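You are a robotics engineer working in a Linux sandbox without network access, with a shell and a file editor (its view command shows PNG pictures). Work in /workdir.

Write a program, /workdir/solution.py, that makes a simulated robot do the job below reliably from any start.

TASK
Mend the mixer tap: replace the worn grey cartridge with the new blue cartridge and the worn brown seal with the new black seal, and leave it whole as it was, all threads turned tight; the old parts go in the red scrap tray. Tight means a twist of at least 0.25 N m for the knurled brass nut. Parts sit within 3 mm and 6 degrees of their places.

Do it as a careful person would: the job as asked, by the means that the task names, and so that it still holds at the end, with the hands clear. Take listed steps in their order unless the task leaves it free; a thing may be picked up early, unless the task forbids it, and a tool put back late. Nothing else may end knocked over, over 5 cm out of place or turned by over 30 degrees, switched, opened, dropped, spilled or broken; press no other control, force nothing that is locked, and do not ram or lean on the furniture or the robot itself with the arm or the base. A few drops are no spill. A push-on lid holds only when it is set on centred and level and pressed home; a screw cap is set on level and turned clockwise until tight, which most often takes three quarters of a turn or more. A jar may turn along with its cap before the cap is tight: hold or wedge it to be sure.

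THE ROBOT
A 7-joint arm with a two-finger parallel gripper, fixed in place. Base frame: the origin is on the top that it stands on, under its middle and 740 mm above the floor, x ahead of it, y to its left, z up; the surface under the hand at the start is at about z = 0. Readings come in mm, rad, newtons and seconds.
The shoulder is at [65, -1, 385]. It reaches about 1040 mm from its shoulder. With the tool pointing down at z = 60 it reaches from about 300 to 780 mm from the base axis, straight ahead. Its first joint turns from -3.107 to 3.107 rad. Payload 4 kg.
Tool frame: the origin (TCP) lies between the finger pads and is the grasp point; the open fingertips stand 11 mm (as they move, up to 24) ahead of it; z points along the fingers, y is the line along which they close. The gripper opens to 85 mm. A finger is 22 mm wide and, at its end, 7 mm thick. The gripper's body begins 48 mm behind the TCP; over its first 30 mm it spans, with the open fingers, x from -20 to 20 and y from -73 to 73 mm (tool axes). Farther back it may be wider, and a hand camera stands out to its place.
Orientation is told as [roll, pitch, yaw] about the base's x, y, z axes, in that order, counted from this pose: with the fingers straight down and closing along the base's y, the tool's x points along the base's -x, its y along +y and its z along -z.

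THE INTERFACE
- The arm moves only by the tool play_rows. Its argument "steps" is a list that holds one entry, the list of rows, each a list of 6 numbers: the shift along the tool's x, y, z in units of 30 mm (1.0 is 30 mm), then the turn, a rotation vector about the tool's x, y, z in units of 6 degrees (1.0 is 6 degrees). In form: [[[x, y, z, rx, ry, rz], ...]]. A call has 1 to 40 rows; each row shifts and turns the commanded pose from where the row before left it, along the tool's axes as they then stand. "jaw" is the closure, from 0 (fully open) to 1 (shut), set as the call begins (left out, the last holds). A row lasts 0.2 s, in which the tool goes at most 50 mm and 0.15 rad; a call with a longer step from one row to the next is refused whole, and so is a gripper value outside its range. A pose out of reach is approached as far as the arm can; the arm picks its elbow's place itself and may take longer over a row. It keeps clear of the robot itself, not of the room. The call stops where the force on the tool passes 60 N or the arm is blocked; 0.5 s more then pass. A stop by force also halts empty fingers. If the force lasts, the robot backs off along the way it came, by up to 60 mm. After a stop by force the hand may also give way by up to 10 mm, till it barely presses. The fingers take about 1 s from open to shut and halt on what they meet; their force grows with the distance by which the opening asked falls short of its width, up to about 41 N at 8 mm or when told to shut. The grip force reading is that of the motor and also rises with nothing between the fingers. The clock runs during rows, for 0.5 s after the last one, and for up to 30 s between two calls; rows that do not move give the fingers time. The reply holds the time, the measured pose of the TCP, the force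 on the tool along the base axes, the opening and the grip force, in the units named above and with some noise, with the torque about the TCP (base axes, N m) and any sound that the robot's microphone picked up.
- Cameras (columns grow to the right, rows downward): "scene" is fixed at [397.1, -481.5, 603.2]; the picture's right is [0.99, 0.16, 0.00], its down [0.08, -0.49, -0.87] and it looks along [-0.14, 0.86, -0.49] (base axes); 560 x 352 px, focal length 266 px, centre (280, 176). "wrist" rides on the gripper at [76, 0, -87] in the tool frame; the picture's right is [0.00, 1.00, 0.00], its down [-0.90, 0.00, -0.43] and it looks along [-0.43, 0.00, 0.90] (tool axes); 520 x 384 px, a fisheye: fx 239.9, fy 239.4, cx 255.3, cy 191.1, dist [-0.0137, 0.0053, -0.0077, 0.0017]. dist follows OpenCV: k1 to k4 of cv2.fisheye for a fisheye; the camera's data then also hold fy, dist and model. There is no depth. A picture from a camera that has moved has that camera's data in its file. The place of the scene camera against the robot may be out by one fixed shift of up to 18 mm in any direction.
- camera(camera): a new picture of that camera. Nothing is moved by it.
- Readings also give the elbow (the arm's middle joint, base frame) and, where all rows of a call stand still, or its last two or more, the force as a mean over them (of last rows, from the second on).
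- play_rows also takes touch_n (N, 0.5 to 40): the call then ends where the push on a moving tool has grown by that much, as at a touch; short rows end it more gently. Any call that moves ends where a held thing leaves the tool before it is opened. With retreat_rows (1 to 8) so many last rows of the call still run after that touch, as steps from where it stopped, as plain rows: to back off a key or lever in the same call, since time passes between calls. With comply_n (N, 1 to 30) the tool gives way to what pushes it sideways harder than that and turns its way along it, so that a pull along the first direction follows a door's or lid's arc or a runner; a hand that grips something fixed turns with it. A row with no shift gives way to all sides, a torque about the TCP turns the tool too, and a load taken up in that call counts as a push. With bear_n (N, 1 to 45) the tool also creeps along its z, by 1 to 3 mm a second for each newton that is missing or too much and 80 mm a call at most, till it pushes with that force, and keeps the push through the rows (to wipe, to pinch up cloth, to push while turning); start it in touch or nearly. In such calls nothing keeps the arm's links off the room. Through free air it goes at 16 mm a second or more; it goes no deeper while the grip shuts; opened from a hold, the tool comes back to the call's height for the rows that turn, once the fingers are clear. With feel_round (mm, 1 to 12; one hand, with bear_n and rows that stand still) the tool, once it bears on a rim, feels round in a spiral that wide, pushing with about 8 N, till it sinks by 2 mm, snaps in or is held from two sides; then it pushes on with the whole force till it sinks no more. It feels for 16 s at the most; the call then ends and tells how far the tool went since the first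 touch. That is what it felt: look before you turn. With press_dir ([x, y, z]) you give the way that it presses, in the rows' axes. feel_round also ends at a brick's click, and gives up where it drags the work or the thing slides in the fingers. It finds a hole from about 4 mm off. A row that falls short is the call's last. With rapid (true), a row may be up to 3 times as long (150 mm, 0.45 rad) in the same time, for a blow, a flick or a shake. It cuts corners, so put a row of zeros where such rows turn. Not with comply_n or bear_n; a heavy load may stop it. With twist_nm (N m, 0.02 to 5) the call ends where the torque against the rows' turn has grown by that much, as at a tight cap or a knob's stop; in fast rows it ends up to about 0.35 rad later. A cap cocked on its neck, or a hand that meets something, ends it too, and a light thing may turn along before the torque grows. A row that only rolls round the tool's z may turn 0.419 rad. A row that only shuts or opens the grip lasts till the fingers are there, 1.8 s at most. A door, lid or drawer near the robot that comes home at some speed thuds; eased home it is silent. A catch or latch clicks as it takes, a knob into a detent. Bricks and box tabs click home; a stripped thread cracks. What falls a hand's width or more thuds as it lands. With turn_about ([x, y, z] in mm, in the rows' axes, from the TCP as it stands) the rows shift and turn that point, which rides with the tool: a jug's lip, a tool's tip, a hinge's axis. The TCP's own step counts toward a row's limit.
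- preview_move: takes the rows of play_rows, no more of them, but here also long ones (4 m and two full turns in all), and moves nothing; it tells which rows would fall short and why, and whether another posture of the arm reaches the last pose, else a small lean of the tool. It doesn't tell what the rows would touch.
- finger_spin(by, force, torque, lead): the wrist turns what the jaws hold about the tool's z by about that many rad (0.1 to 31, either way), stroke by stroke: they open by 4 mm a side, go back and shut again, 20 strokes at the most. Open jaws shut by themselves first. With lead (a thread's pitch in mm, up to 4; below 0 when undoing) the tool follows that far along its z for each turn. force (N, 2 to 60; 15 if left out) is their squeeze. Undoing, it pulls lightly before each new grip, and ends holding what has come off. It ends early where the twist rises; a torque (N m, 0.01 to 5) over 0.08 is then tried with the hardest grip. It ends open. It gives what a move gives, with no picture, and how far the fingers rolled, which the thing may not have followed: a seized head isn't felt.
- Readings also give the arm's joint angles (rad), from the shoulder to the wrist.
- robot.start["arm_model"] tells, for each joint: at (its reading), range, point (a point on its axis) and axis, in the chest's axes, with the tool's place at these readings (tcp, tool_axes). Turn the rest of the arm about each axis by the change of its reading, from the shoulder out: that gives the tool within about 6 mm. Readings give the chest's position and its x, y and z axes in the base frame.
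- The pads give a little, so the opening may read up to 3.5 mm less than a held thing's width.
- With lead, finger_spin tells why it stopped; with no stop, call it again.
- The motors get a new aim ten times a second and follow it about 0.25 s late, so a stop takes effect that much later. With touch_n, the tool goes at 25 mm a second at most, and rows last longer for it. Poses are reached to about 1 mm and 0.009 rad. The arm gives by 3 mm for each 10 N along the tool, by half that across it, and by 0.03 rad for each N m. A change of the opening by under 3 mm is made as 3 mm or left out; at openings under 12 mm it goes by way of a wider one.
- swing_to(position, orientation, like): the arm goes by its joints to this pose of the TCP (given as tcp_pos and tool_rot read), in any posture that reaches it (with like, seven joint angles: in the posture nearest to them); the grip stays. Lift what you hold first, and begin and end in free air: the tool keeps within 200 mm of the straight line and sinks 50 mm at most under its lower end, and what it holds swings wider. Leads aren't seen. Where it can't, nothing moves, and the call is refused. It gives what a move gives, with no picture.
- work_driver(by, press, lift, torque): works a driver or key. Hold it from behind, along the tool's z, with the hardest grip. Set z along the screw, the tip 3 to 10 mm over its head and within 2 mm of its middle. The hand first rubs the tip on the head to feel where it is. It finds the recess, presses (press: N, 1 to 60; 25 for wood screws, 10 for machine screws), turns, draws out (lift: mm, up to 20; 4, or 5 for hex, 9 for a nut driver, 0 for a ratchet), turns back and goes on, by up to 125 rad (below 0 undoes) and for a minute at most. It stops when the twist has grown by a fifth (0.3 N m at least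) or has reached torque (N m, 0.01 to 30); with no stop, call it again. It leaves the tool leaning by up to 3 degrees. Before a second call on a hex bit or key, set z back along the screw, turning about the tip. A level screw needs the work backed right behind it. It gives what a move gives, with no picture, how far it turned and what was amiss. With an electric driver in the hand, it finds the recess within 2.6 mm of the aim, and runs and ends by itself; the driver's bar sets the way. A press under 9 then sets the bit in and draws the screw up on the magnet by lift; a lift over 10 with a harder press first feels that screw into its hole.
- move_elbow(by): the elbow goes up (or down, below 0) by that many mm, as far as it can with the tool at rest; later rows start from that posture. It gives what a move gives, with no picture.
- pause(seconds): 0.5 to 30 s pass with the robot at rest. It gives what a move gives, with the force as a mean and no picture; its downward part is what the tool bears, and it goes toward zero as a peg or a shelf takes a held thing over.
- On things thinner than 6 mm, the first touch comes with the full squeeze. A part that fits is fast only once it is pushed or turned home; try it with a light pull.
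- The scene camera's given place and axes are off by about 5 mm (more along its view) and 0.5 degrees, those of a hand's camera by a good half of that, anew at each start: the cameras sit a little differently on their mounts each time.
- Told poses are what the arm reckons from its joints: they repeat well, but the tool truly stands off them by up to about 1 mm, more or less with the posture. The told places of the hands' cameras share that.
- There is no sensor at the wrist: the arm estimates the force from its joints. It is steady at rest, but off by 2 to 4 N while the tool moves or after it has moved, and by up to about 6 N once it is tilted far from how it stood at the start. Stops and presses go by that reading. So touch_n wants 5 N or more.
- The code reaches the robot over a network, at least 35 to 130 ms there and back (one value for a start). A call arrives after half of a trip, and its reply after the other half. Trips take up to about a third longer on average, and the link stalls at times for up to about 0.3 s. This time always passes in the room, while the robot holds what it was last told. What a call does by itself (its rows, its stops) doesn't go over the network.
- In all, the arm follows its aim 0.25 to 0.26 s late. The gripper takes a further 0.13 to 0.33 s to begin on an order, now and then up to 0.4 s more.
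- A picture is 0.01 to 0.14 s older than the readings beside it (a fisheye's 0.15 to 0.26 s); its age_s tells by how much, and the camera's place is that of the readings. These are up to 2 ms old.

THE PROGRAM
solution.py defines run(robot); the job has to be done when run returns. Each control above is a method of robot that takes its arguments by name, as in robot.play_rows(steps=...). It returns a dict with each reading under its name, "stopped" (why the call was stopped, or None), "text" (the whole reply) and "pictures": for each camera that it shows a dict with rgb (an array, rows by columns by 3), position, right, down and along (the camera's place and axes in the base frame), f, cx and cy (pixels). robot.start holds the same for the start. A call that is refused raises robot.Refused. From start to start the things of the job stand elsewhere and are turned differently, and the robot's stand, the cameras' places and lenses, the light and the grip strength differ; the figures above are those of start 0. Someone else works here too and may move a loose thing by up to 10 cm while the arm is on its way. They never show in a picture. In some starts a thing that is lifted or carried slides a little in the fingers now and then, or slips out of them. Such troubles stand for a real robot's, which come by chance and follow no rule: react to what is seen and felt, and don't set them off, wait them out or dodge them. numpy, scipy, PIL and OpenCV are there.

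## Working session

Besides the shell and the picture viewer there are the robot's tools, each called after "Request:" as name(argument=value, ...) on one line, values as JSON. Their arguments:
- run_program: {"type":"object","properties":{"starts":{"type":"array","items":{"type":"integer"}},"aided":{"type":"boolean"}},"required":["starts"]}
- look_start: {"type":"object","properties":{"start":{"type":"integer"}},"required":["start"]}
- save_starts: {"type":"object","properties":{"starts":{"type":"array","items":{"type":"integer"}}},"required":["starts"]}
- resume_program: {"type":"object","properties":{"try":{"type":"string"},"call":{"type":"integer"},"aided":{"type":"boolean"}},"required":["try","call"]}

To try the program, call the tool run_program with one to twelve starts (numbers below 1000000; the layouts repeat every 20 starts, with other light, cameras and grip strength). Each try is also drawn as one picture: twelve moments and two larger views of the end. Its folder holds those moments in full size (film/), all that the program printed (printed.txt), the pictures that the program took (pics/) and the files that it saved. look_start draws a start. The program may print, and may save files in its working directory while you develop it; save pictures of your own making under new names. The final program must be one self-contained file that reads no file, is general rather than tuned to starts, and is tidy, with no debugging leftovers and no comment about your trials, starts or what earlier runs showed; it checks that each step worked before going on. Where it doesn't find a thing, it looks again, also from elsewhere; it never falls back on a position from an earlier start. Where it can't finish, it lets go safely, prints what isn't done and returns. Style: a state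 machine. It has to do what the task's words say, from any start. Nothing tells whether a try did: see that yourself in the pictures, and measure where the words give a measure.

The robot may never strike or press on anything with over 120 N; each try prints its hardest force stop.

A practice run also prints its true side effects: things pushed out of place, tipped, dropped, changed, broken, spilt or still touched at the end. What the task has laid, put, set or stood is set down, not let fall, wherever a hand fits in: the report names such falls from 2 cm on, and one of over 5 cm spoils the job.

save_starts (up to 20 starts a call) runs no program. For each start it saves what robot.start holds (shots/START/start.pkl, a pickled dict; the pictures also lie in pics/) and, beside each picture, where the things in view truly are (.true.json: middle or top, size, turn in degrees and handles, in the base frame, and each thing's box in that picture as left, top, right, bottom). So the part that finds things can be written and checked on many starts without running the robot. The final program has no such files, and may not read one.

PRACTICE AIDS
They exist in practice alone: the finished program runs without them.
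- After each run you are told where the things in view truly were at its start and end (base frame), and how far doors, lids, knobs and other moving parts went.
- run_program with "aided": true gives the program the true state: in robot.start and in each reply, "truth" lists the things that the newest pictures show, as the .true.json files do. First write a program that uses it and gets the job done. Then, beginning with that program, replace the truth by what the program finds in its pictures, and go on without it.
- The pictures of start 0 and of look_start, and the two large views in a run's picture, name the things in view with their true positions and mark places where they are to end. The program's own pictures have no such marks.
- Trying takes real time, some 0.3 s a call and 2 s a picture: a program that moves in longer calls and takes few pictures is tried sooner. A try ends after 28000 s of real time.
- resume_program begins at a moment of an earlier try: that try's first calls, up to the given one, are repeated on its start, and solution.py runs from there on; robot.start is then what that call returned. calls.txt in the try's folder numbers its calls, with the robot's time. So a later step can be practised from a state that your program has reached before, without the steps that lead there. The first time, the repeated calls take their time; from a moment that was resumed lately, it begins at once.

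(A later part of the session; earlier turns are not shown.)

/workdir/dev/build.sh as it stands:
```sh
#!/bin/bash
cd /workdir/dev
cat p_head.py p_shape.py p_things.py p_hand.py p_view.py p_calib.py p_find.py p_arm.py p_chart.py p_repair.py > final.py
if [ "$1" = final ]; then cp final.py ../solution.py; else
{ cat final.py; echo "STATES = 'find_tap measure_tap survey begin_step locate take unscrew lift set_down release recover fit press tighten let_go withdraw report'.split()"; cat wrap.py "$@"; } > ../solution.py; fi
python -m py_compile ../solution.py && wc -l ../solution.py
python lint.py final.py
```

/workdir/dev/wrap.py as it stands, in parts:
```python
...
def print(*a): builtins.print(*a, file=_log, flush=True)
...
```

```bash
cd /workdir/dev; sed -n 360,700p p_repair.py
```

```text
            thing.pose = pose if score > 0.06 else None

        spot_best(cartridge, lambda view: likely_spots(cartridge, view)[:8] + TRAY_FLOOR * Z, 30)
        if cartridge.pose is not None:
            spot_best(bench.spares_tray, lambda view: [cartridge.place * [1, 1, 0]], 55)
        if bench.spares_tray.pose is not None:
            spot_best(seal, lambda view: apply(bench.spares_tray.pose, grid([-35, 35], [0], [TRAY_FLOOR])), 35)
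        bench.clutter = Chart(bench.tap.place)
        things = bench.known([bench.tap, bench.scrap_tray, bench.spares_tray, *bench.parts])
        bench.clutter.mark_clutter(self.views, things, bench.tap.pose[:3, 1])
        return self.begin_step

    # ------------------------------------------------------------ one step

    def begin_step(self):
        if not self.steps:
            return self.withdraw
        self.tries = self.misses = self.slides = 0
        self.last_seen, self.pressed = self.bench.tap.place, False
        return self.locate

    def is_seated(self):
        """Look whether the part sits in its place in the tap."""
        part, bench = self.part, self.bench
        bench.travel(bench.over_tap(170))
        self.arm.raise_elbow()
        self.views, shown = [bench.look()], bench.as_in_tap(part)
        pose = refine(shown, self.views, bench.seat_of(part), (0.3, 0.3, 4, 0, 0, 0.1), (6, 3, 1.5, 1))
        return likeness(shown, self.views, pose) > FAINT and abs(pose[2, 3] - part.seat) < 4.5

    def locate(self):
        """Find the part, and judge from where it is whether the step is done."""
        part, bench = self.part, self.bench
        self.arm.jaws(WIDE_OPEN)
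        if part.pose is not None:
            self.last_seen = part.place if not bench.on_tap(part) else part.pose[:3, 3]
        self.seated = apart(self.last_seen, bench.tap.pose[:3, 3]) < 45 and self.is_seated()
        if not self.seated:
            self.views = bench.search(part, self.last_seen)
            self.seated = np.linalg.norm((part.pose - bench.seat_of(part))[:3, 3]) < 3 and tilt_of(part.pose) < 0.12
        if self.seated:
            part.pose = bench.seat_of(part)
        if self.goal == ASIDE:
            done = not bench.on_tap(part)
        else:
            done = part in self.placed and (self.seated if self.goal == FITTED else bench.in_scrap_tray(part))
        if done:
            print(f"The {part.name} is {self.goal}.")
            self.steps.pop(0)
            return self.begin_step
        self.tries += 1
        if self.tries > TRIES:
            raise Failed(f"the {part.name} does not get {self.goal}")
        return self.press if self.only_to_fasten and part is not self.nut else self.take

    def plan_set_down(self, held, grip, position, taken=()):
        """The tool's poses at which the held part can be let go on the table or in the scrap tray."""
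        part, bench = self.part, self.bench
        if self.goal == SCRAP:
            spots, floor = apply(bench.scrap_tray.pose, grid(spread(-40, 40, 10), spread(-24, 24, 12), [0])), TRAY_FLOOR
            margins = (12, 5, 0)
        else:
            spots, floor = apply(bench.tap.pose, grid(spread(-320, 320, 20), spread(-300, 0, 20), [0])), 0.0
            spots = [spot for spot in spots if 330 < apart(spot, SHOULDER) < 660]
            margins = (24, 10)
        spots = [(apart(spot, position) + sum(10 * max(0, 70 - apart(spot, other)) for other in taken), spot)
                 for spot in spots]
        yaw = yaw_and_lean(grip.tool)[0]
        for margin in margins:
            yield from set_downs(part, held, grip, spots, floor, yaw, bench.chart(part, margin))

    def choose_grip(self):
        part, bench = self.part, self.bench
        yaw = self.yaws.get(part, bench.yaw) if not (part.symmetry or bench.on_tap(part)) else bench.yaw
        if part.symmetry and tilt_of(part.pose) < 0.5:
            yaw += wrap((heading(part.pose[:3, 0]) - heading(bench.tap.pose[:3, 0])) * math.tau / part.symmetry
                        ) * part.symmetry / math.tau
        yaw += self.misses * math.pi / 3 * (not self.seated)
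        for grip in islice(grips(part, yaw, self.goal == FITTED, bench.chart(part)), 12):
            if self.seated or next(self.plan_set_down(relative(grip.tool, part.pose), grip, part.place), None) is not None:
                return grip
        raise Failed(f"there is no room to grip the {part.name}")

    def depth_of(self, held):
        """How far the hand has to draw back till its fingertips are clear of the part."""
        return fingertips(0) - apply(held, self.part.shape.hull)[:, 2].min() + 12

    def take(self):
        """Grip the part, after a last look from close by."""
        part, arm, bench = self.part, self.arm, self.bench
        grip = self.choose_grip()
        held = relative(grip.tool, part.pose)
        back = -max(self.depth_of(held), 40) * grip.tool[:3, 2]
        arm.jaws(grip.width + PLAY)
        bench.travel(shifted(grip.tool, back))
        arm.raise_elbow()
        arm.settle(shifted(grip.tool, back))
        if not bench.on_tap(part):
            view = bench.look().without(bench.others(part))
            if likeness(part, [view], refine(part, [view], part.pose, SLIDING)) < FAINT:
                self.misses += 1
                return self.locate
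            pose = refine(part, [*self.views, view, view], part.pose, SLIDING)
            grip.tool = shifted(grip.tool, apply(pose, part.waist * Z) - apply(part.pose, part.waist * Z))
            part.pose = pose
        arm.move(grip.tool, 5, touch_n=12)
        if np.linalg.norm((arm.tool - grip.tool)[:3, 3]) < 3:
            arm.settle(grip.tool)
            held = relative(arm.tool, part.pose)
            arm.jaws(part.width - SQUASH if part.soft and not bench.on_tap(part) else 0, True)
            if (10 if part.soft else grip.width - 4) < arm.opening < grip.width + 2.5:
                off_centre = apply(held, part.waist * Z) * Y * (grip.width == part.width)
                self.grip, self.held = grip, shifted(held, -off_centre)
                bench.load = apply(self.held, part.shape.hull)
                self.placed.discard(part)
                if part is self.nut and bench.on_tap(part):
                    return self.tighten if self.only_to_fasten else self.unscrew
                return self.lift
            arm.jaws(grip.width + PLAY)
        arm.move(shifted(grip.tool, back))
        self.misses += 1
        return self.locate

    def regrip(self, tool):
        """Open, swing round to that pose and grip the nut again."""
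        if self.arm.holding:
            self.arm.jaws(self.part.width + PLAY)
        self.arm.roll(even_steps(twist_of(tool) - twist_of(self.arm.aim), 0.41))
        self.arm.settle(tool)
        self.arm.jaws(0, True)

    def unscrew(self):
        """Undo the nut by half turns, till it follows a light pull."""
        arm, bench = self.arm, self.bench
        low, _ = self.stroke_ends()
        self.tight = False
        height, lowest = arm.aim[2, 3], self.part.seat + self.held[2, 3]
        needed = round(2 * (lowest + THREAD - height) / PITCH) + 1 if height < lowest + THREAD - 2 else 0
        for stroke in range(needed + 6):
            if stroke >= needed:
                if arm.shift(9 * Z, 3, touch_n=14):
                    arm.roll(even_steps(twist_of(bench.over_tap(height)) - twist_of(arm.aim), 0.3), 3)
                    return self.lift
                arm.move(shifted(arm.aim, (height - arm.aim[2, 3]) * Z))
            self.regrip(bench.over_tap(height, low))
            rise = np.clip(lowest + THREAD - height, 0, PITCH / 2)
            arm.roll(even_steps(math.pi, 0.3), rise)
            height += rise
        raise Failed("the nut does not come off")

    def lift(self):
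        """Draw the part off the tap, or off the table, and choose where it goes."""
        part, arm, bench = self.part, self.arm, self.bench
        square = (self.held[:3, :3] @ self.grip.up)[2] < -math.cos(SQUARE) and abs(self.grip.up[2]) > 0.9
        to_tap = self.goal == FITTED and square
        if to_tap:
            if self.grip.up[2] < 0:
                self.held = turned(self.held, turn(math.pi * Y), apply(self.held, part.middle))
            self.as_gripped = fit_in_hand(part, bench.look(), arm.tool, self.held, arm.opening)
        on_tap, part.pose = bench.on_tap(part), None
        if on_tap:
            drawn = arm.shift(22 * Z, 4)
            if drawn and part.soft and self.seated:
                self.grip_deeper()
            if not (drawn and arm.move(shifted(arm.aim, max(0, self.entry() - (arm.aim @ self.held)[2, 3]) * Z), 8)):
                return self.release
        return self.fit if to_tap else self.set_down

    def grip_deeper(self):
        """A seal that is off its seat goes oval and would spring from the fingertips."""
        arm = self.arm
        arm.jaws(self.part.width + 9)
        arm.settle(shifted(arm.aim, -12 * Z))
        arm.jaws(0, True)
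        self.held = shifted(self.held, -9 * Z)

    def entry(self):
        """The height at which the part's foot is clear of the tap."""
        return 7 + (self.bench.tap.shape.height if self.part in self.cartridges else STEM_TOP)

    def set_down(self):
        """Put the part on a free spot of the table, or in the scrap tray, till it touches."""
        arm, bench = self.arm, self.bench
        position, taken = arm.aim[:3, 3], []
        for _ in range(5):
            plans = islice(self.plan_set_down(self.held, self.grip, position, taken), 40)
            tool = next((tool for tool in plans if angle_between(tool[:3, 2], -Z) < 0.3
                         or arm.can_follow(arm.line(arm.aim, tool, 200, 0.3))), None)
            if tool is None:
                raise Failed(f"there is no room to set the {self.part.name} down")
            spot = apply(tool @ self.held, self.part.middle)
            view = bench.look_past_load(spot, yaw_and_lean(tool)[0])
            if self.goal == SCRAP and bench.follow_tray(bench.scrap_tray, view) > 4:
                continue
            if bench.is_bare(view.without(bench.others(self.part)), tool):
                break
            taken.append(spot)
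        bench.travel(shifted(tool, 12 * Z))
        arm.move(shifted(tool, -12 * Z), 2, touch_n=7)
        arm.ease_off()
        if self.goal == SCRAP:
            self.placed.add(self.part)
        return self.release

    def release(self):
        arm = self.arm
        self.part.pose, self.yaws[self.part] = arm.tool @ self.held, yaw_and_lean(arm.aim)[0]
        arm.jaws(self.grip.width + PLAY)
        arm.shift(-self.depth_of(self.held) * arm.aim[:3, 2], 12)
        return self.locate

    def recover(self):
        """The part has slipped out: let it come to rest and look for it from there."""
        arm = self.arm
        print(f"The {self.part.name} has slipped out of the fingers.")
        self.part.pose, self.last_seen = None, arm.tool[:3, 3] * [1, 1, 0]
        self.placed.discard(self.part)
        arm.jaws(self.grip.width + PLAY)
        arm.shift(50 * Z)
        arm.reply = arm.robot.pause(seconds=2)
        return self.locate

    # ------------------------------------------------------------ putting together

    def tool_for(self, height):
        """The tool's pose that holds the part over its seat, with its foot at that height."""
        part, bench = self.part, self.bench
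        seat = shifted(bench.tap.pose, height * Z)
        held = turned(self.held, turn(turn_onto(self.held[:3, 2], -Z)), apply(self.held, part.waist * Z))
        off = wrap(bench.yaw - yaw_and_lean(seat @ np.linalg.inv(held))[0])
        swings = np.arange(-2, 3) * part.symmetry if part.symmetry else [off]
        tools = [seat @ frame(rotation=turn(swing * Z)) @ np.linalg.inv(held) for swing in swings]
        tool = min(tools, key=lambda tool: abs(wrap(yaw_and_lean(tool)[0] - bench.yaw)) + 9 * (not in_reach(tool)))
        return frame(tool[:3, 3], attitude(yaw_and_lean(tool)[0]))

    def fit(self):
        """Bring the part over the tap, see that it has not slid, and press it home."""
        part, arm, bench = self.part, self.arm, self.bench
        bench.travel(self.tool_for(self.entry()))
        (before, clear), (now, score) = self.as_gripped, fit_in_hand(
            part, bench.look(), arm.tool, self.held, arm.opening)
        if (abs(now[0] - before[0]) > 1.8 or score < 0.35 * clear) and self.slides < 2:
            self.slides += 1
            return self.set_down
        if part in self.cartridges:
            self.held = self.held @ frame(rotation=turn((now[2] + before[2]) / 2 * Z))
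        arm.settle(self.tool_for(self.entry()), 0.45)
        home = self.tool_for(part.seat + THREAD * (part is self.nut))[2, 3]
        threaded = home + (NECK_TOP - 3 - part.seat if part.flat else 5)
        for width in (2, 3, 4):
            arm.shift((home - 3 - arm.aim[2, 3]) * Z, 3, touch_n=10)
            if arm.height > home + 1.5:
                arm.bear(PUSH / 2, feel_round=width)
            if arm.height > home + 1.5 and part.symmetry:
                arm.bear(12, np.repeat([0.03, -0.03, 0.03], [4, 8, 4]))
            if arm.height < threaded:
                arm.ease_off()
                return self.tighten if part is self.nut else self.press
        arm.move(self.tool_for(self.entry()), 5)
        return self.set_down

    def tighten(self):
        """Screw the nut down by half turns; once it resists, a slow turn has to meet the twist again."""
        arm, bench = self.arm, self.bench
        _, high = self.stroke_ends()
        lowest = self.part.seat + self.held[2, 3]
        height = lowest + THREAD * (not self.only_to_fasten)
        for _ in range(16):
            self.regrip(bench.over_tap(height, high))
            sink = min(PITCH / 2, height - lowest)
            arm.roll(even_steps(-math.pi, 0.3), -sink - 0.5, twist_nm=1.1 * TIGHT)
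            height -= sink
            if arm.stopped:
                self.regrip(bench.over_tap(height, high))
                arm.roll(even_steps(-0.6, 0.04), twist_nm=TIGHT)
                self.tight = "torque" in arm.stopped
                if self.tight:
                    break
        return self.press

    def press(self):
        """Press the part home with the fingertips, which also feel whether it is at its height."""
        part, arm, bench = self.part, self.arm, self.bench
        opening = 0 if part.symmetry else 25
        home = part.top + fingertips(opening)
        part.pose, self.pressed = bench.seat_of(part), True
        arm.jaws(part.width + PLAY)
        arm.aim = arm.tool
        arm.move(bench.over_tap(max(home + 8, STEM_TOP + 20)), 12)
        arm.jaws(opening)
        arm.settle(arm.aim)
        arm.move(bench.over_tap(home - 6), 3, touch_n=10)
        for force in (PUSH, 1.5 * PUSH):
            arm.bear(force, [0] * 8)
            if arm.height < home + 0.8:
                break
        if -3.5 < arm.height - home < 1.8:
            self.placed.add(part)
        arm.ease_off()
        arm.shift(1.5 * Z)
        arm.jaws(WIDE_OPEN)
        arm.aim = arm.tool
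        arm.move(bench.over_tap(170), 12)
        return self.locate

    # ------------------------------------------------------------ the end

    def let_go(self):
        """Lower what is still held till it touches, and open the fingers."""
        arm = self.arm
        if arm.holding:
            arm.holding = False
            arm.shift(-arm.aim[2, 3] * Z, 5, touch_n=8)
            arm.ease_off()
            arm.jaws(self.grip.width + PLAY)
            arm.shift(-self.depth_of(self.held) * arm.aim[:3, 2], 12)
        return self.withdraw

    def withdraw(self):
        self.arm.move(raised(self.arm.aim))
        return self.report

    def report(self):
        left = [f"{part.name} {goal}" for part, goal in dict.fromkeys(self.steps)
                if goal != SCRAP or part not in self.placed or part is self.part]
        if not self.tight:
            left.append("nut shown to be tight")
        print(f"Not done: {'; '.join(left)}." if left else "The tap is mended.")


def run(robot):
    Repair(robot).run()
```

```bash
cd /workdir/dev; cat wrap.py hook_drop.py ex.py w5.py w6.py s.py lg.sh ed.py mkresume.py
```

```text
# ======== development wrapper
import builtins, traceback, pickle, time, sys
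_log = open('log.txt', 'w')
def print(*a): builtins.print(*a, file=_log, flush=True)
np.set_printoptions(precision=1, suppress=True, linewidth=200)
G = dict(n=0, pic=0, truth={})
class Proxy:
    def __init__(s, r): s.r = r; s.start = r.start; s.Refused = r.Refused
    def __getattr__(s, name):
        def call(**kw):
            G['n'] += 1
            rep = getattr(s.r, name)(**kw)
            for t in rep.get('truth') or []: G['truth'][t['name']] = t
            if name == 'camera':
                R = G['job']; a = R.arm; d = dict(rep['pictures']['wrist']); d.update(tcp=a.reply['tcp_pos'], rot=a.reply['tool_rot'], width=a.opening, truth=rep.get('truth'), mount=R.bench.mount, white=R.bench.white, tap=R.bench.tap.pose)
                pickle.dump(d, open(f'p{G["n"]}.pkl', 'wb')); G['pic'] = G['n']
                for t in rep.get('truth') or []:
                    if R.steps and R.bench.clutter is not None and t['name'] == TN.get(R.part.name, R.part.name): print('    T', apply(np.linalg.inv(R.bench.tap.pose), t['centre']), 'tilt', t['tilt'], 'yaw', t['yaw'], t['foot_top_z'])
            elif name == 'preview_move': print('      preview', repr(rep.get('would fall short'))[:150])
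            else:
                extra = [l for l in rep['text'].split('\n') if not l.startswith(('clock', 'tcp_pos', 'tool_rot', 'ft_', 'width', 'finger_force', 'elbow', 'chest', 'mean force', 'joint'))]
                opts = {k: (round(v, 2) if isinstance(v, float) else v) for k, v in kw.items() if k not in ('steps', 'like', 'position', 'orientation')}
                T = G['job'].bench.tap.pose; p = np.array(rep['tcp_pos']); p = p if T is None else apply(np.linalg.inv(T), p)
                print(f'    .{G["n"]} {name[:5]}', len(kw['steps'][0]) if 'steps' in kw else '', opts or '', 't', rep['clock'], p, f"L{math.degrees(math.hypot(*rep['tool_rot'][:2])):.1f}", 'F', rep['ft_force'], 'Tz', rep['ft_torque'][2], 'w', rep['width'], 'q', np.array(rep['joint angles'])[[2, 5, 6]], ' | '.join(x[:70] for x in extra))
            return rep
        return call
def short(x):
    T = G['job'].bench.tap.pose
    if isinstance(x, np.ndarray) and x.shape == (4, 4):
        y = x if T is None else relative(T, x)
        return f'<{y[:3, 3]} tilt {math.degrees(tilt_of(y)):.0f} yaw {math.degrees(heading(y[:3, 0])):.0f}>'
    if isinstance(x, (tuple, list)): return '(' + ' '.join(short(y) for y in x if not isinstance(y, (View, list))) + ')'
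    if isinstance(x, (float, np.floating)): return f'{x:.2f}'
    if isinstance(x, Thing): return x.name
    if isinstance(x, Grip): return f'Grip{short(x.tool)} w{x.width} up{x.up}'
    if isinstance(x, np.ndarray): return str(x.round(2).tolist())
    return '' if isinstance(x, (View, Bench, Repair)) else str(x)
def spy(owner, name, args=slice(0, 0)):
    f = owner[name] if isinstance(owner, dict) else getattr(owner, name)
    def g(*a, **k):
        t0 = time.process_time(); r = f(*a, **k); print(f'  {name}{short(a[args])} -> {short(r)} p{G["pic"]} {time.process_time() - t0:.1f}s'); return r
    owner.__setitem__(name, g) if isinstance(owner, dict) else setattr(owner, name, g)
for n in ('examine', 'examine_tap', 'follow_tray'): spy(Bench, n, slice(1, 2))
_bare = Bench.is_bare
def _is_bare(s, view, tool):
    points = apply(tool, np.vstack([s.load, hand_points(round(s.arm.opening + PLAY))])); pixels = view.project(np.unique(np.round(points[points[:, 2] < 40] / 3) * [3, 3, 0], axis=0))
    r = _bare(s, view, tool); print(f"  is_bare {r} {sample(view.open - view.mask('green', 'red'), pixels).mean():.2f} open {sample(view.open, pixels).mean():.2f} p{G['pic']}"); return r
Bench.is_bare = _is_bare
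for n in ('is_seated', 'choose_grip'): spy(Repair, n)
for n in ('fit_in_hand', 'calibrate'): spy(globals(), n)
_lk = likeness
def likeness(thing, views, pose):
    r = _lk(thing, views, pose); who = sys._getframe(1).f_code.co_name
    if who in ('is_seated', 'take', 'follow_tray'): print(f'   L[{who}] {thing.name} {r:.2f} {short(pose)}')
    return r
TN = {'handle': 'mixer handle', 'shroud': 'chrome shroud', 'nut': 'knurled brass nut', 'worn seal': 'worn brown seal', 'worn cartridge': 'worn grey cartridge', 'new cartridge': 'new blue cartridge', 'new seal': 'new black seal'}
def state_spy(name):
    f = getattr(Repair, name)
    def g(s):
        print(f'{name.upper()} [{s.part.name if s.steps else ""}] call {G["n"]} t {s.arm.reply["clock"]}')
        if name == 'begin_step': pickle.dump({k: v for k, v in dict(aim=s.arm.aim, mount=s.bench.mount, white=s.bench.white, yaw=s.bench.yaw, poses=[t.pose for t in (s.bench.tap, s.bench.scrap_tray, s.bench.spares_tray, *s.bench.parts)], left=len(s.steps), call=G['n'], placed=[p.name for p in s.placed]).items()}, open(f'state{len(s.steps)}.pkl', 'wb'))
        if 'HOOK' in globals():
            r = HOOK(s, name)
            if r: return r
        r = f(s)
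        if name == 'survey':
            print('  survey', *[f'{t.name} {short(t.pose)}' for t in (s.bench.scrap_tray, s.bench.spares_tray, *s.bench.parts[-2:])]); np.save('clutter.npy', s.bench.clutter.heights.astype(np.uint16))
        if name == 'locate' and s.steps and s.part.pose is not None and r == s.take and (t := G['truth'].get(TN.get(s.part.name, s.part.name))):
            print('  truth - mine', np.array(t['centre']) - s.part.place, 'tilt', t['tilt'], 'yaw', t['yaw'], round(math.degrees(heading(s.part.pose[:3, 0]))))
        return r
    setattr(Repair, name, g)
for n in STATES: state_spy(n)
def run(robot):
    G['job'] = Repair(Proxy(robot))
    try: G['job'].run()
    except Exception: print(traceback.format_exc()); builtins.print('crash', traceback.format_exc()[-300:]); raise
    builtins.print('left', len(G['job'].steps))

import random
_follow = Arm.follow
def follow(self, poses, **o):
    rng = G.setdefault('rng', random.Random(int(abs(self.robot.start['tcp_pos'][0]) * 1000 + self.robot.start['pictures']['wrist']['rgb'].sum())))
    J = G['job']
    if self.holding and sys._getframe(1).f_code.co_name == 'travel' and J.tries == 1 and G.get('dropped') != len(J.steps) and rng.random() < PDROP:
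        G['dropped'] = len(J.steps)
        k = rng.randrange(1, max(2, len(poses) - 2)); _follow(self, poses[:k], **o)
        print('FORCED DROP'); _follow(self, poses[k:k + 3], jaw=max(0, 1 - (self.opening + 24) / 85)); self.holding = False; self.aim = self.tool
        raise Slipped
    return _follow(self, poses, **o)
Arm.follow = follow
PDROP = 0.25
from sim import *
import re
TN = {'handle': 'mixer handle', 'shroud': 'chrome shroud', 'nut': 'knurled brass nut', 'worn seal': 'worn brown seal', 'worn cartridge': 'worn grey cartridge', 'new cartridge': 'new blue cartridge', 'new seal': 'new black seal','pressure ring':'pressure ring'}
def cases(*runs):
    out=[]
    for d in sorted(sum((glob.glob(f'../runs/{a}_start*') for a in runs),[])):
        pics=sorted(int(os.path.basename(f)[1:-4]) for f in glob.glob(d+'/p*.pkl')); left=15; rec=False
        for l in open(d+'/log.txt'):
            if l.startswith('BEGIN_STEP'): left-=1; rec=False
            if l.startswith('RECOVER'): rec=True
            m=re.match(r'  examine\((.*)\) -> \((-?[\d.]+) (?:<\[([^\]]*)\])?.* p(\d+)',l)
            if m: p=int(m[4]); out.append(dict(d=d[8:],left=left,name=m[1],score=float(m[2]),a=pics[pics.index(p)-1],b=p,rec=rec))
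    return out
def setup(c):
    R=job(c['d'],c['left'],c['a']); b=R.bench; vs=[look(R,c['a']),look(R,c['b'])]; part=R.part
    t0,t1=vs[0].tool[:3,3],vs[1].tool[:3,3]; spot=(t0+(t1-t0)*105/115)*[1,1,0]
    T=[t for v in vs for t in v.pic['truth'] if t['name']==TN[part.name]]
    it=iter(vs); b.looks=lambda tools:vs
    return R,part,vs,spot,(T[0] if T else None)
from ex import *
def f(c):
    R,part,vs,spot,T=setup(c); s,pose,views=R.bench.examine(part,spot)
    if pose is None: return
    mid=apply(pose,part.middle); err=np.linalg.norm(mid-T['centre']) if T else 999
    c.update(s=s,pose=pose,err=err,near=apart(spot,T['centre']) if T else 999,ttilt=T and T['tilt'],tilt=math.degrees(tilt_of(pose)),gap=apply(pose,part.shape.hull)[:,2].min()-R.bench.floors([mid])[0],
      each=[likeness(part,[v],pose) for v in views],op=[sample(v.open,v.trace(pose,part.shape.outline(eye_in(pose,v)))[0]).mean() for v in views],
      im=np.hstack([cv2.resize(draw(v,part.shape,pose,half=max(45,part.radius*1.7),s=2),(150,150),interpolation=cv2.INTER_AREA) for v in vs]))
    return c
r=pmap(f,[c for c in cases('029') if c['rec']]); pickle.dump(r,open('/tmp/r.pkl','wb'))
ims=[]
for k,c in enumerate(r):
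    if (c['err']<6 and c['s']>.27 and abs((c['tilt']-c['ttilt']+90)%180-90)<12) or c['s']<.115 and c['near']>30: continue
    print(k,c['d'][9:],c['b'],c['name'],f"s{c['s']:.2f} err{c['err']:.0f} near{c['near']:.0f} tilt {c['tilt']:.0f}/{c['ttilt']} gap{c['gap']:.0f}",np.array(c['each']),np.array(c['op']))
    im=c['im'].copy(); cv2.putText(im,f"{k}",(2,14),0,.5,(255,255,0),1); ims.append(im)
while len(ims)%5: ims.append(ims[0]*0)
cv2.imwrite('/tmp/a.png',np.vstack([np.hstack(ims[i:i+5]) for i in range(0,len(ims),5)])[...,::-1])
from ex import *
r=pickle.load(open('/tmp/r.pkl','rb')); ims=[]
for d,pb in (('029_start0',None),('029_start1',None),('029_start2',255),('029_start14',None),('029_start19',None),('029_start6',None)):
    c=[c for c in r if c['d']==d and pb in (None,c['b'])][-1]; R,part,vs,spot,T=setup(c); b=R.bench; b.examine(part,spot); part.pose=c['pose']
    if d.endswith('t6'): vs=[look(R,281),look(R,287)]; ctr=np.array([437,111,0.])
    else: ctr=part.place*[1,1,0]
    g=grid(np.arange(-125,125,1),np.arange(-125,125,1),[0])@b.tap.pose[:3,:3].T+ctr
    h=b.chart().at(g).reshape(250,250).T[::-1]
    im=cv2.applyColorMap(np.clip(h*3,0,255).astype(np.uint8),cv2.COLORMAP_JET)
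    ims.append(np.vstack([im]+[sample(v.pic['rgb'],v.project(g)).reshape(250,250,3).transpose(1,0,2)[::-1,:,::-1] for v in vs])); print(d,c['b'],c['left'])
cv2.imwrite('/tmp/a.png',np.hstack(ims))
import sys,re,glob
for d in sorted(glob.glob(f'../runs/{sys.argv[1]}_start*'),key=lambda d:int(d.split('start')[1])):
    if len(sys.argv)>2 and d.split('start')[1] not in sys.argv[2:]: continue
    out=[];cur='';L=open(d+'/log.txt').read().split('\n')
    for l in L:
        m=re.match(r'([A-Z_]+) \[(.*)\] call (\d+)',l)
        if m:
            if m[1]=='BEGIN_STEP': out.append(cur); cur=f'{m[2]}@{m[3]}:'
            elif m[1] not in('LOCATE','RELEASE','LIFT'): cur+=' '+m[1][:5].lower()+(f'@{m[3]}' if m[1]=='RECOVER' else '')
        elif l.startswith('  examine'): cur+=' e'+('t' if 'examine_tap' in l else '')+re.search(r'-> \(-?0?([\d.]+)',l)[1]
        elif 'is_bare False' in l: cur+=' !bare'
        elif 'FORCED' in l: cur+=' DROP'
        elif 'is_seated() -> False' in l: cur+=' !seat'
        elif l.startswith(('Stopped','Not done')) or re.match(r'\w*Error',l): cur+=' **'+l[:70]
    out.append(cur)
    print('==',d[8:],L[-2][:40])
    for c in out:
        if c.count('take')>1 or c.count(' e')>2 or '**' in c or '!' in c or 'recov' in c or c.count('find')>1: print('  ',c[:int(420)]+(' ...'+c[-130:] if len(c)>420 else ''))
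#!/bin/bash
# lg.sh run from to [width]
sed 's/q \[[^]]*\]//; s/play_//; s/Tz [-0-9.]* //; s/ t [0-9.]* \[/ [/; s/: the force on the tool changed.*/ touch/' ../runs/$1/log.txt | awk -v a=$2 -v b=$3 '/^    \.[0-9]+ /{n=substr($1,2)+0} n>b{exit} n>=a' | tr -s ' ' | cut -c1-${4:-150}
def rep(f,*pairs):
    s=open(f).read()
    for a,b in zip(pairs[::2],pairs[1::2]):
        assert s.count(a)==1,(f,s.count(a),a)
        s=s.replace(a,b)
    open(f,'w').write(s)
import sys,pickle,zlib,base64,numpy as np
from tools import load
d,left=sys.argv[1],int(sys.argv[2]); S=load(f'../runs/{d}/state{left}.pkl')
S={k:(v.tolist() if isinstance(v,(np.ndarray,np.floating)) else v) for k,v in S.items()}; S['poses']=[None if p is None else p.tolist() for p in S['poses']]
c=base64.b64encode(zlib.compress(np.load(f'../runs/{d}/clutter.npy').tobytes(),9))
open('hook_resume.py','w').write(f'''
import zlib, base64
S={S!r}
C={c!r}
def run(robot):
    P = Proxy(robot); P.start = dict(robot.pause(seconds=0.5)); P.start['pictures'] = robot.camera(camera='wrist')['pictures']; G['n'] = S['call'] + 2
    R = G['job'] = Repair(P); b = R.bench
    b.mount, b.white, b.yaw = np.array(S['mount']), np.array(S['white']), S['yaw']
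    for t, q in zip((b.tap, b.scrap_tray, b.spares_tray, *b.parts), S['poses']): t.pose = None if q is None else np.array(q)
    b.clutter = Chart(b.tap.place); b.clutter.heights = np.frombuffer(zlib.decompress(base64.b64decode(C)), np.uint16).reshape(800, 800).astype(np.float32)
    R.steps = R.steps[len(R.steps) - S['left']:][:NSTEPS]; R.placed = {{p for p in b.parts if p.name in S['placed']}}
    if 'aim' in S: R.arm.aim = np.array(S['aim'])
    R.find_tap = lambda: R.begin_step
    try: R.run()
    except Exception: print(traceback.format_exc()); raise
    builtins.print('left', len(R.steps))
NSTEPS = {sys.argv[3] if len(sys.argv)>3 else 99}
'''); print('resume at call',S['call'])
```

```bash
cd /workdir/dev; ./build.sh final; cat sim.py; cat tools.py | head -60
```

```text
1705 ../solution.py
unused globals {'X'}
unused attrs set()
long lines [558, 682, 831, 1009, 1054, 1214, 1329, 1331, 1371, 1380, 1413, 1433, 1449, 1453, 1538, 1606]
"""offline: rebuild a Repair object from a run's saved state, without a robot"""
import pickle, math, sys, time, os, glob
import numpy as np, cv2
from tools import load, sheet
for f in 'p_head p_shape p_things p_hand p_view p_calib p_find p_arm p_chart p_repair'.split(): exec(compile(open(f+'.py').read(),f,'exec'))
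np.set_printoptions(precision=2,suppress=True,linewidth=200)
cv2.setNumThreads(1)
class Fake:
    Refused=KeyError
    def __init__(s,p): s.start=dict(tcp_pos=p['tcp'],tool_rot=p['rot'],width=p['width'],pictures={'wrist':p},stopped=None); s.start['joint angles']=[0]*7
def job(d,left,pic):
    p=load(f'../runs/{d}/p{pic}.pkl'); R=Repair(Fake(p)); S=load(f'../runs/{d}/state{left}.pkl'); b=R.bench
    b.mount,b.white,b.yaw=S['mount'],S['white'],S['yaw']
    for t,q in zip((b.tap,b.scrap_tray,b.spares_tray,*b.parts),S['poses']): t.pose=q
    b.clutter=Chart(b.tap.place); b.clutter.heights=np.load(f'../runs/{d}/clutter.npy').astype(np.float32)
    R.steps=R.steps[len(R.steps)-left:]; R.d=d; R.arm.reply['joint angles'][6]=twist_of(R.arm.aim)
    return R
def look(R,pic,hide=()):
    p=load(f'../runs/{R.d}/p{pic}.pkl'); R.arm.reply.update(tcp_pos=p['tcp'],tool_rot=p['rot'],width=p['width']); R.arm.aim=R.arm.tool; R.arm.reply['joint angles'][6]=twist_of(R.arm.aim)
    R.arm.picture=lambda:p
    v=R.bench.look().without(hide); v.pic=p; v.tool=R.arm.tool; return v
def zoom(v,centre,half,s,curves=(),img=None):
    q=v.project(np.array(centre,float)); x0,y0=(q-half).round().astype(int)
    M=np.array([[1/s,0,x0+.5/s-.5],[0,1/s,y0+.5/s-.5]]); im=cv2.warpAffine(v.pic['rgb'] if img is None else img,M,(int(2*half*s),int(2*half*s)),flags=cv2.INTER_CUBIC|cv2.WARP_INVERSE_MAP)
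    for P,col in curves:
        for u in (v.project(P)-[x0,y0]+.5)*s-.5: cv2.circle(im,(int(round(u[0]*8)),int(round(u[1]*8))),7,col,-1,cv2.LINE_AA,3)
    return im
def draw(v,shape,pose,half=45,s=3,mid=None):
    o=shape.outline(eye_in(pose,v)); c=apply(pose,(shape.hull.min(0)+shape.hull.max(0))/2) if mid is None else mid
    return zoom(v,c,half,s,[(apply(pose,o[:,:3]),(255,0,255))])
from multiprocessing import Pool
def pmap(f,jobs):
    with Pool(2) as P: return [r for r in P.map(f,jobs,1) if r is not None]
import pickle, numpy as np, cv2, math, sys
from PIL import Image
def load(p): return pickle.load(open(p,'rb'))
def project(pic, P):
    P=np.asarray(P,float); d=P-pic['position']
    x,y,z=d@pic['right'],d@pic['down'],d@pic['along']
    if pic.get('model')=='fisheye':
        r=np.hypot(x,y); th=np.arctan2(r,z); k=pic['dist']; t2=th*th
        td=th*(1+t2*(k[0]+t2*(k[1]+t2*(k[2]+t2*k[3])))); s=td/np.maximum(r,1e-9)
        return np.stack([pic['f']*x*s+pic['cx'],pic['fy']*y*s+pic['cy']],-1)
    return np.stack([pic['f']*x/z+pic['cx'],pic['f']*y/z+pic['cy']],-1)
def plane(pic,o,ex,ey,w,h,s):
    u,v=np.meshgrid((np.arange(int(w*s))+.5)/s-w/2,(np.arange(int(h*s))+.5)/s-h/2)
    P=np.asarray(o)+u[...,None]*np.asarray(ex)+v[...,None]*np.asarray(ey)
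    q=project(pic,P).astype(np.float32)
    return cv2.remap(pic['rgb'],q[...,0],q[...,1],cv2.INTER_CUBIC)
def sheet(ims,cols,path):
    h=max(i.shape[0] for i in ims); w=max(i.shape[1] for i in ims)
    M=np.zeros((h*((len(ims)+cols-1)//cols),w*cols,3),np.uint8)
    for k,i in enumerate(ims):
        if i.ndim==2: i=np.dstack([i]*3)
        M[k//cols*h:k//cols*h+i.shape[0],k%cols*w:k%cols*w+i.shape[1]]=i
    Image.fromarray(M).save(path)
def crop(pic,box,s):
    return cv2.resize(pic['rgb'][box[1]:box[3],box[0]:box[2]],None,fx=s,fy=s,interpolation=cv2.INTER_CUBIC)
```

Request:
run_program(starts=[100,101,102])

```text
start 100: the program ran to its end; ended at 721 s after 484 calls; force stops 0; side effects: none; picture: runs/030_start100/film.png
truly, at the start (base frame, mm): new blue cartridge middle [293.0, 247.0, 40.0], turned 29.0 degrees; new black seal middle [242.0, 219.0, 8.0], turned 29.0 degrees; chrome shroud middle [327.0, 449.0, 87.0], turned 41.0 degrees; mixer handle middle [348.0, 425.0, 119.0], turned 41.0 degrees; red scrap tray top [485.0, 557.0, 4.0], turned 41.0 degrees; spares tray middle [266.0, 232.0, 8.0], turned 29.0 degrees
truly, at the end (base frame, mm): new blue cartridge middle [327.0, 449.0, 89.0], turned 41.0 degrees; chrome shroud middle [468.0, 402.0, 25.0], turned 101.0 degrees; mixer handle middle [175.0, 419.0, 13.0], turned 77.0 degrees; knurled brass nut middle [327.0, 449.0, 85.0], turned -150.0 degrees; worn grey cartridge middle [503.0, 562.0, 40.0], turned 40.0 degrees; worn brown seal middle [456.0, 554.0, 8.0], turned 30.0 degrees; red scrap tray top [485.0, 558.0, 4.0], turned 41.0 degrees; spares tray middle [267.0, 232.0, 8.0], turned 29.0 degrees
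The handle is set aside.
The shroud is set aside.
The nut is set aside.
The pressure ring is set aside.
The worn seal is in the scrap tray.
The worn cartridge is in the scrap tray.
The new cartridge is fitted.
The new seal is fitted.
The pressure ring is fitted.
The nut is fitted.
Stopped: there is no room to grip the shroud.
Not done: shroud fitted; handle fitted.

start 101: the program ran to its end; ended at 800 s after 552 calls; force stops 0; side effects: none; picture: runs/030_start101/film.png
truly, at the start (base frame, mm): new blue cartridge middle [362.0, 241.0, 40.0], turned -6.0 degrees; new black seal middle [304.0, 247.0, 8.0], turned -6.0 degrees; chrome shroud middle [502.0, 285.0, 87.0], turned 2.0 degrees; mixer handle middle [503.0, 254.0, 119.0], turned 2.0 degrees; red scrap tray top [693.0, 271.0, 4.0], turned 2.0 degrees; spares tray middle [332.0, 244.0, 8.0], turned -6.0 degrees
truly, at the end (base frame, mm): chrome shroud middle [503.0, 286.0, 87.0], turned 2.0 degrees; mixer handle middle [504.0, 254.0, 119.0], turned 2.0 degrees; worn grey cartridge middle [713.0, 260.0, 40.0], turned 0.0 degrees; worn brown seal middle [673.0, 284.0, 8.0], turned 49.0 degrees; red scrap tray top [693.0, 271.0, 4.0], turned 2.0 degrees; red scrap tray middle [693.0, 271.0, 8.0], turned 2.0 degrees
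The handle is set aside.
The shroud is set aside.
The nut is set aside.
The pressure ring is set aside.
The worn seal has slipped out of the fingers.
The worn seal is in the scrap tray.
The worn cartridge is in the scrap tray.
The new cartridge is fitted.
The new seal is fitted.
The pressure ring is fitted.
The nut has slipped out of the fingers.
The nut is fitted.
The shroud is fitted.
The handle is fitted.
The worn seal is in the scrap tray.
The worn cartridge is in the scrap tray.
The tap is mended.

start 102: the program ran to its end; ended at 430 s after 302 calls; force stops 0; side effects: none; picture: runs/030_start102/film.png
truly, at the start (base frame, mm): new blue cartridge middle [382.0, -116.0, 40.0], turned -40.0 degrees; new black seal middle [337.0, -79.0, 8.0], turned -40.0 degrees; chrome shroud middle [571.0, -110.0, 87.0], turned -39.0 degrees; mixer handle middle [551.0, -135.0, 119.0], turned -39.0 degrees; red scrap tray top [706.0, -246.0, 4.0], turned -39.0 degrees; spares tray middle [359.0, -97.0, 8.0], turned -40.0 degrees; red scrap tray middle [706.0, -246.0, 8.0], turned -39.0 degrees
truly, at the end (base frame, mm): new blue cartridge middle [571.0, -111.0, 89.0], turned -38.0 degrees; new black seal middle [379.0, -136.0, 8.0], turned -38.0 degrees; pressure ring middle [560.0, -281.0, 4.0], turned -9.0 degrees; chrome shroud middle [540.0, -209.0, 19.0], turned 0.0 degrees; mixer handle middle [464.0, -51.0, 13.0], turned -9.0 degrees; knurled brass nut middle [473.0, -232.0, 16.0], turned -39.0 degrees; worn grey cartridge middle [715.0, -265.0, 40.0], turned -40.0 degrees; worn brown seal middle [699.0, -222.0, 8.0], turned -39.0 degrees; red scrap tray top [707.0, -246.0, 4.0], turned -39.0 degrees; spares tray middle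 [359.0, -97.0, 8.0], turned -40.0 degrees; tap leaflet middle [661.0, 61.0, 133.0], turned -47.0 degrees
The handle is set aside.
The shroud is set aside.
The nut is set aside.
The pressure ring is set aside.
The worn seal is in the scrap tray.
The worn cartridge is in the scrap tray.
The new cartridge is fitted.
Stopped: there is no room to grip the new seal.
Not done: new seal fitted; pressure ring fitted; nut fitted; shroud fitted; handle fitted; nut shown to be tight.
```

View /workdir/runs/030_start100/film.png

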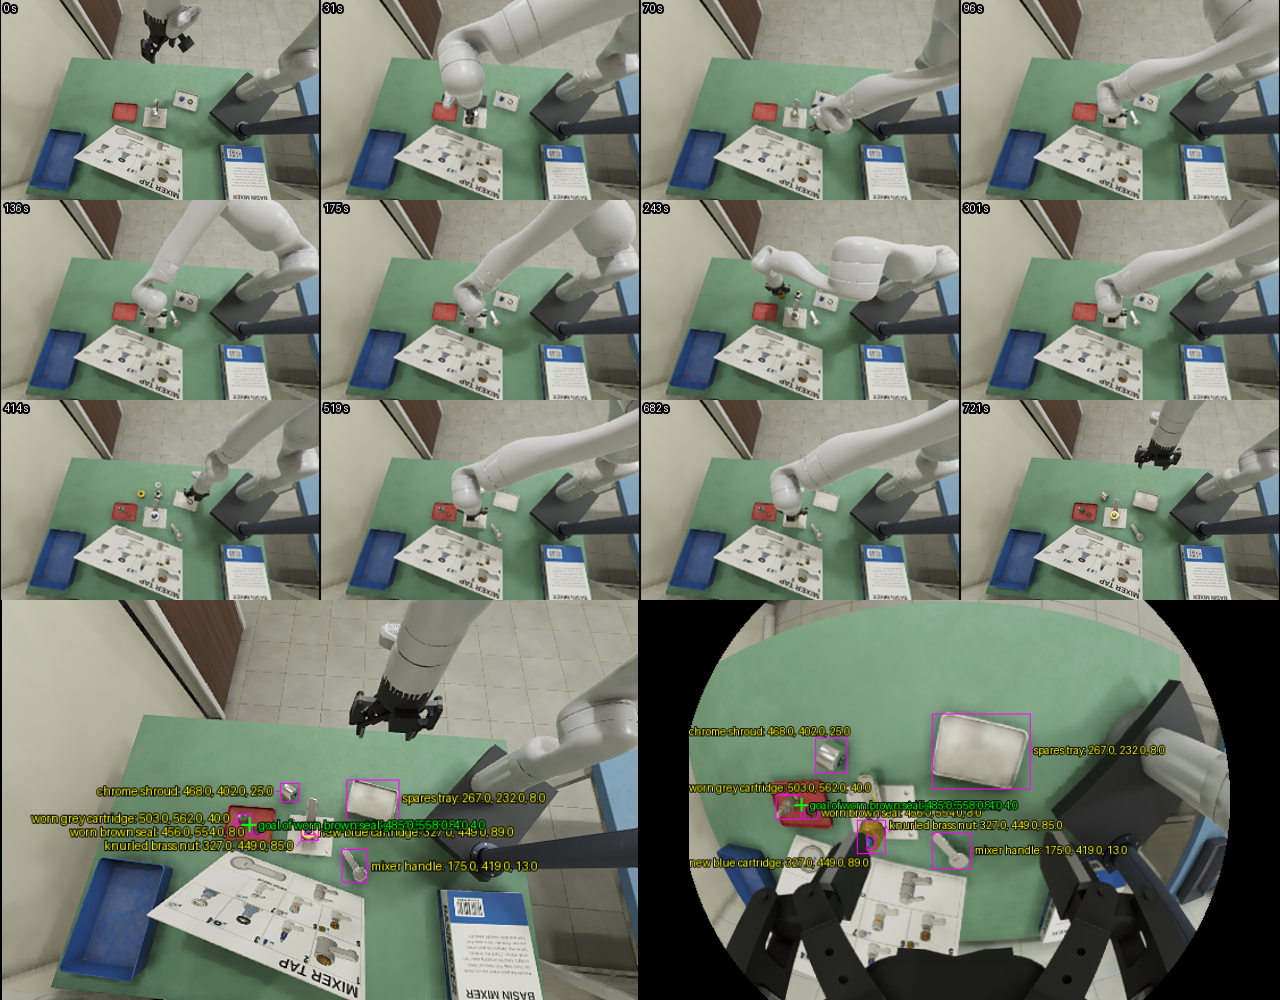

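View /workdir/runs/030_start102/film.png

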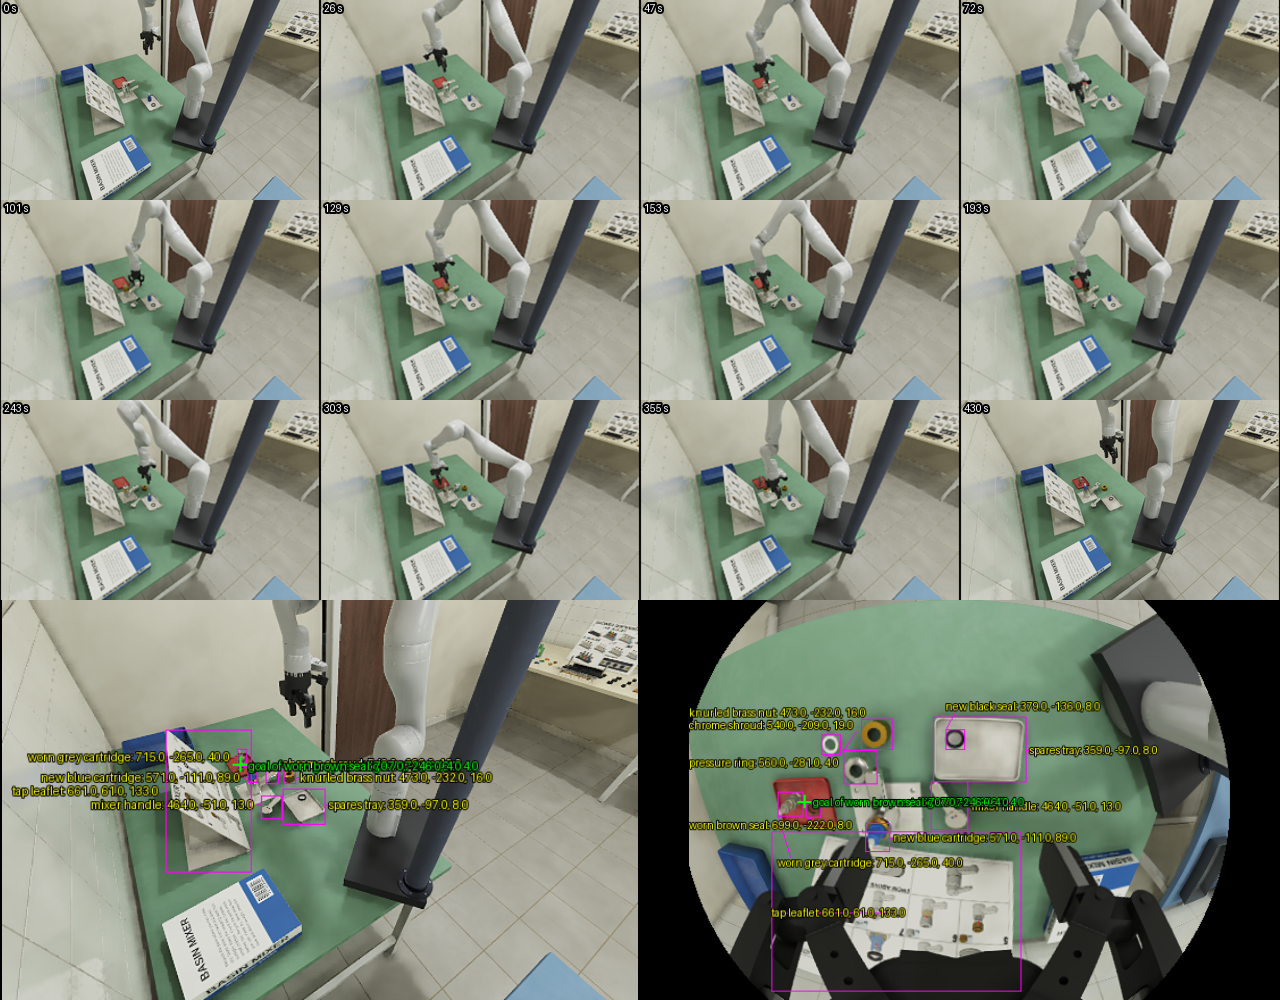

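```bash
cd /workdir/runs/030_start100; ls; ls pics | tail -8; tail -20 calls.txt | cut -c1-200; cat pics/$(ls pics | grep json | tail -1)
```

```text
calls.txt
film
film.png
pics
printed.txt
solution.py
523_wrist.json
523_wrist.png
526_wrist.json
526_wrist.png
529_wrist.json
529_wrist.png
533_wrist.json
533_wrist.png
465 698.5 s camera
466 700.1 s play_rows
467 700.9 s play_rows
468 700.9 s camera
469 703.5 s play_rows
470 704.3 s play_rows
471 704.4 s camera
472 707.5 s play_rows
473 708.3 s play_rows
474 708.3 s camera
475 710.5 s play_rows
476 712.0 s play_rows
477 712.1 s camera
478 715.0 s play_rows
479 715.8 s play_rows
480 715.9 s camera
481 717.4 s play_rows
482 718.1 s play_rows
483 718.2 s camera
484 721.2 s play_rows
{"position": [373.9, 172.7, 186.4], "right": [-0.7548, -0.656, 0.0006], "down": [-0.591, 0.6805, 0.4332], "along": [-0.2846, 0.3266, -0.9013], "f": 239.9, "cx": 255.3, "cy": 191.1, "fy": 239.4, "dist": [-0.0137, 0.0053, -0.0077, 0.0017], "model": "fisheye", "age_s": 0.189}
```

```bash
cd /workdir/dev; cat > x1.py <<'E'
import sys,glob,cv2,numpy as np
d=sys.argv[1]; a,b=int(sys.argv[2]),int(sys.argv[3])
fs=sorted(glob.glob(f'../runs/{d}/pics/*wrist.png')); print([f[-13:-10] for f in fs])
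fs=[f for f in fs if a<=int(f[-13:-10])<=b]; ims=[]
for f in fs:
    im=cv2.resize(cv2.imread(f)[:300,40:480],None,fx=.66,fy=.66,interpolation=cv2.INTER_AREA); cv2.putText(im,f[-13:-10],(2,14),0,.5,(0,255,255),1); ims.append(im)
while len(ims)%4: ims.append(ims[0]*0)
cv2.imwrite('/tmp/a.png',np.vstack([np.hstack(ims[i:i+4]) for i in range(0,len(ims),4)]))
E
python x1.py 030_start100 340 490
```

```text
['000', '004', '008', '012', '017', '022', '027', '030', '035', '040', '045', '056', '066', '069', '074', '085', '095', '098', '103', '171', '180', '183', '189', '199', '207', '210', '215', '228', '237', '240', '244', '254', '263', '266', '270', '273', '277', '282', '285', '307', '311', '314', '320', '324', '327', '347', '351', '354', '359', '363', '366', '383', '387', '390', '394', '398', '402', '484', '488', '491', '495', '499', '503', '506', '514', '517', '520', '523', '526', '529', '533']
```

View /tmp/a.png

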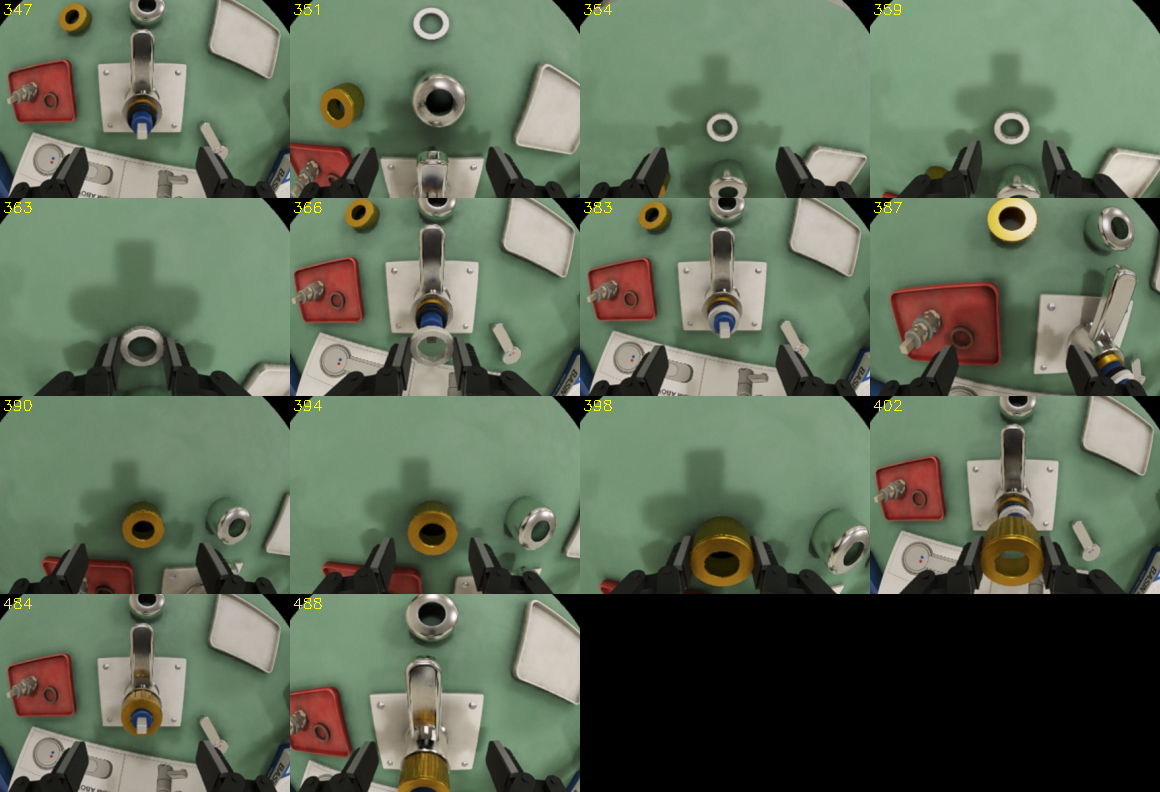

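```bash
cd /workdir/dev; python x1.py 030_start100 488 523 >/dev/null; sed -n 432,466p ../runs/030_start100/calls.txt | tr '\n' ';'
```

```text
432 658.9 s play_rows;433 659.6 s play_rows;434 662.0 s swing_to;435 662.8 s play_rows;436 662.8 s camera;437 663.7 s play_rows;438 665.1 s play_rows;439 665.9 s play_rows;440 666.0 s camera;441 667.4 s play_rows;442 668.1 s play_rows;443 668.2 s camera;444 670.1 s play_rows;445 671.3 s play_rows;446 672.1 s play_rows;447 672.1 s camera;448 674.8 s play_rows;449 676.7 s play_rows;450 677.5 s play_rows;451 677.5 s camera;452 681.6 s play_rows;453 682.4 s play_rows;454 682.5 s camera;455 685.8 s play_rows;456 686.5 s play_rows;457 686.6 s camera;458 689.0 s play_rows;459 690.5 s play_rows;460 691.7 s play_rows;461 693.1 s play_rows;462 694.2 s play_rows;463 697.7 s play_rows;464 698.4 s play_rows;465 698.5 s camera;466 700.1 s play_rows;
```

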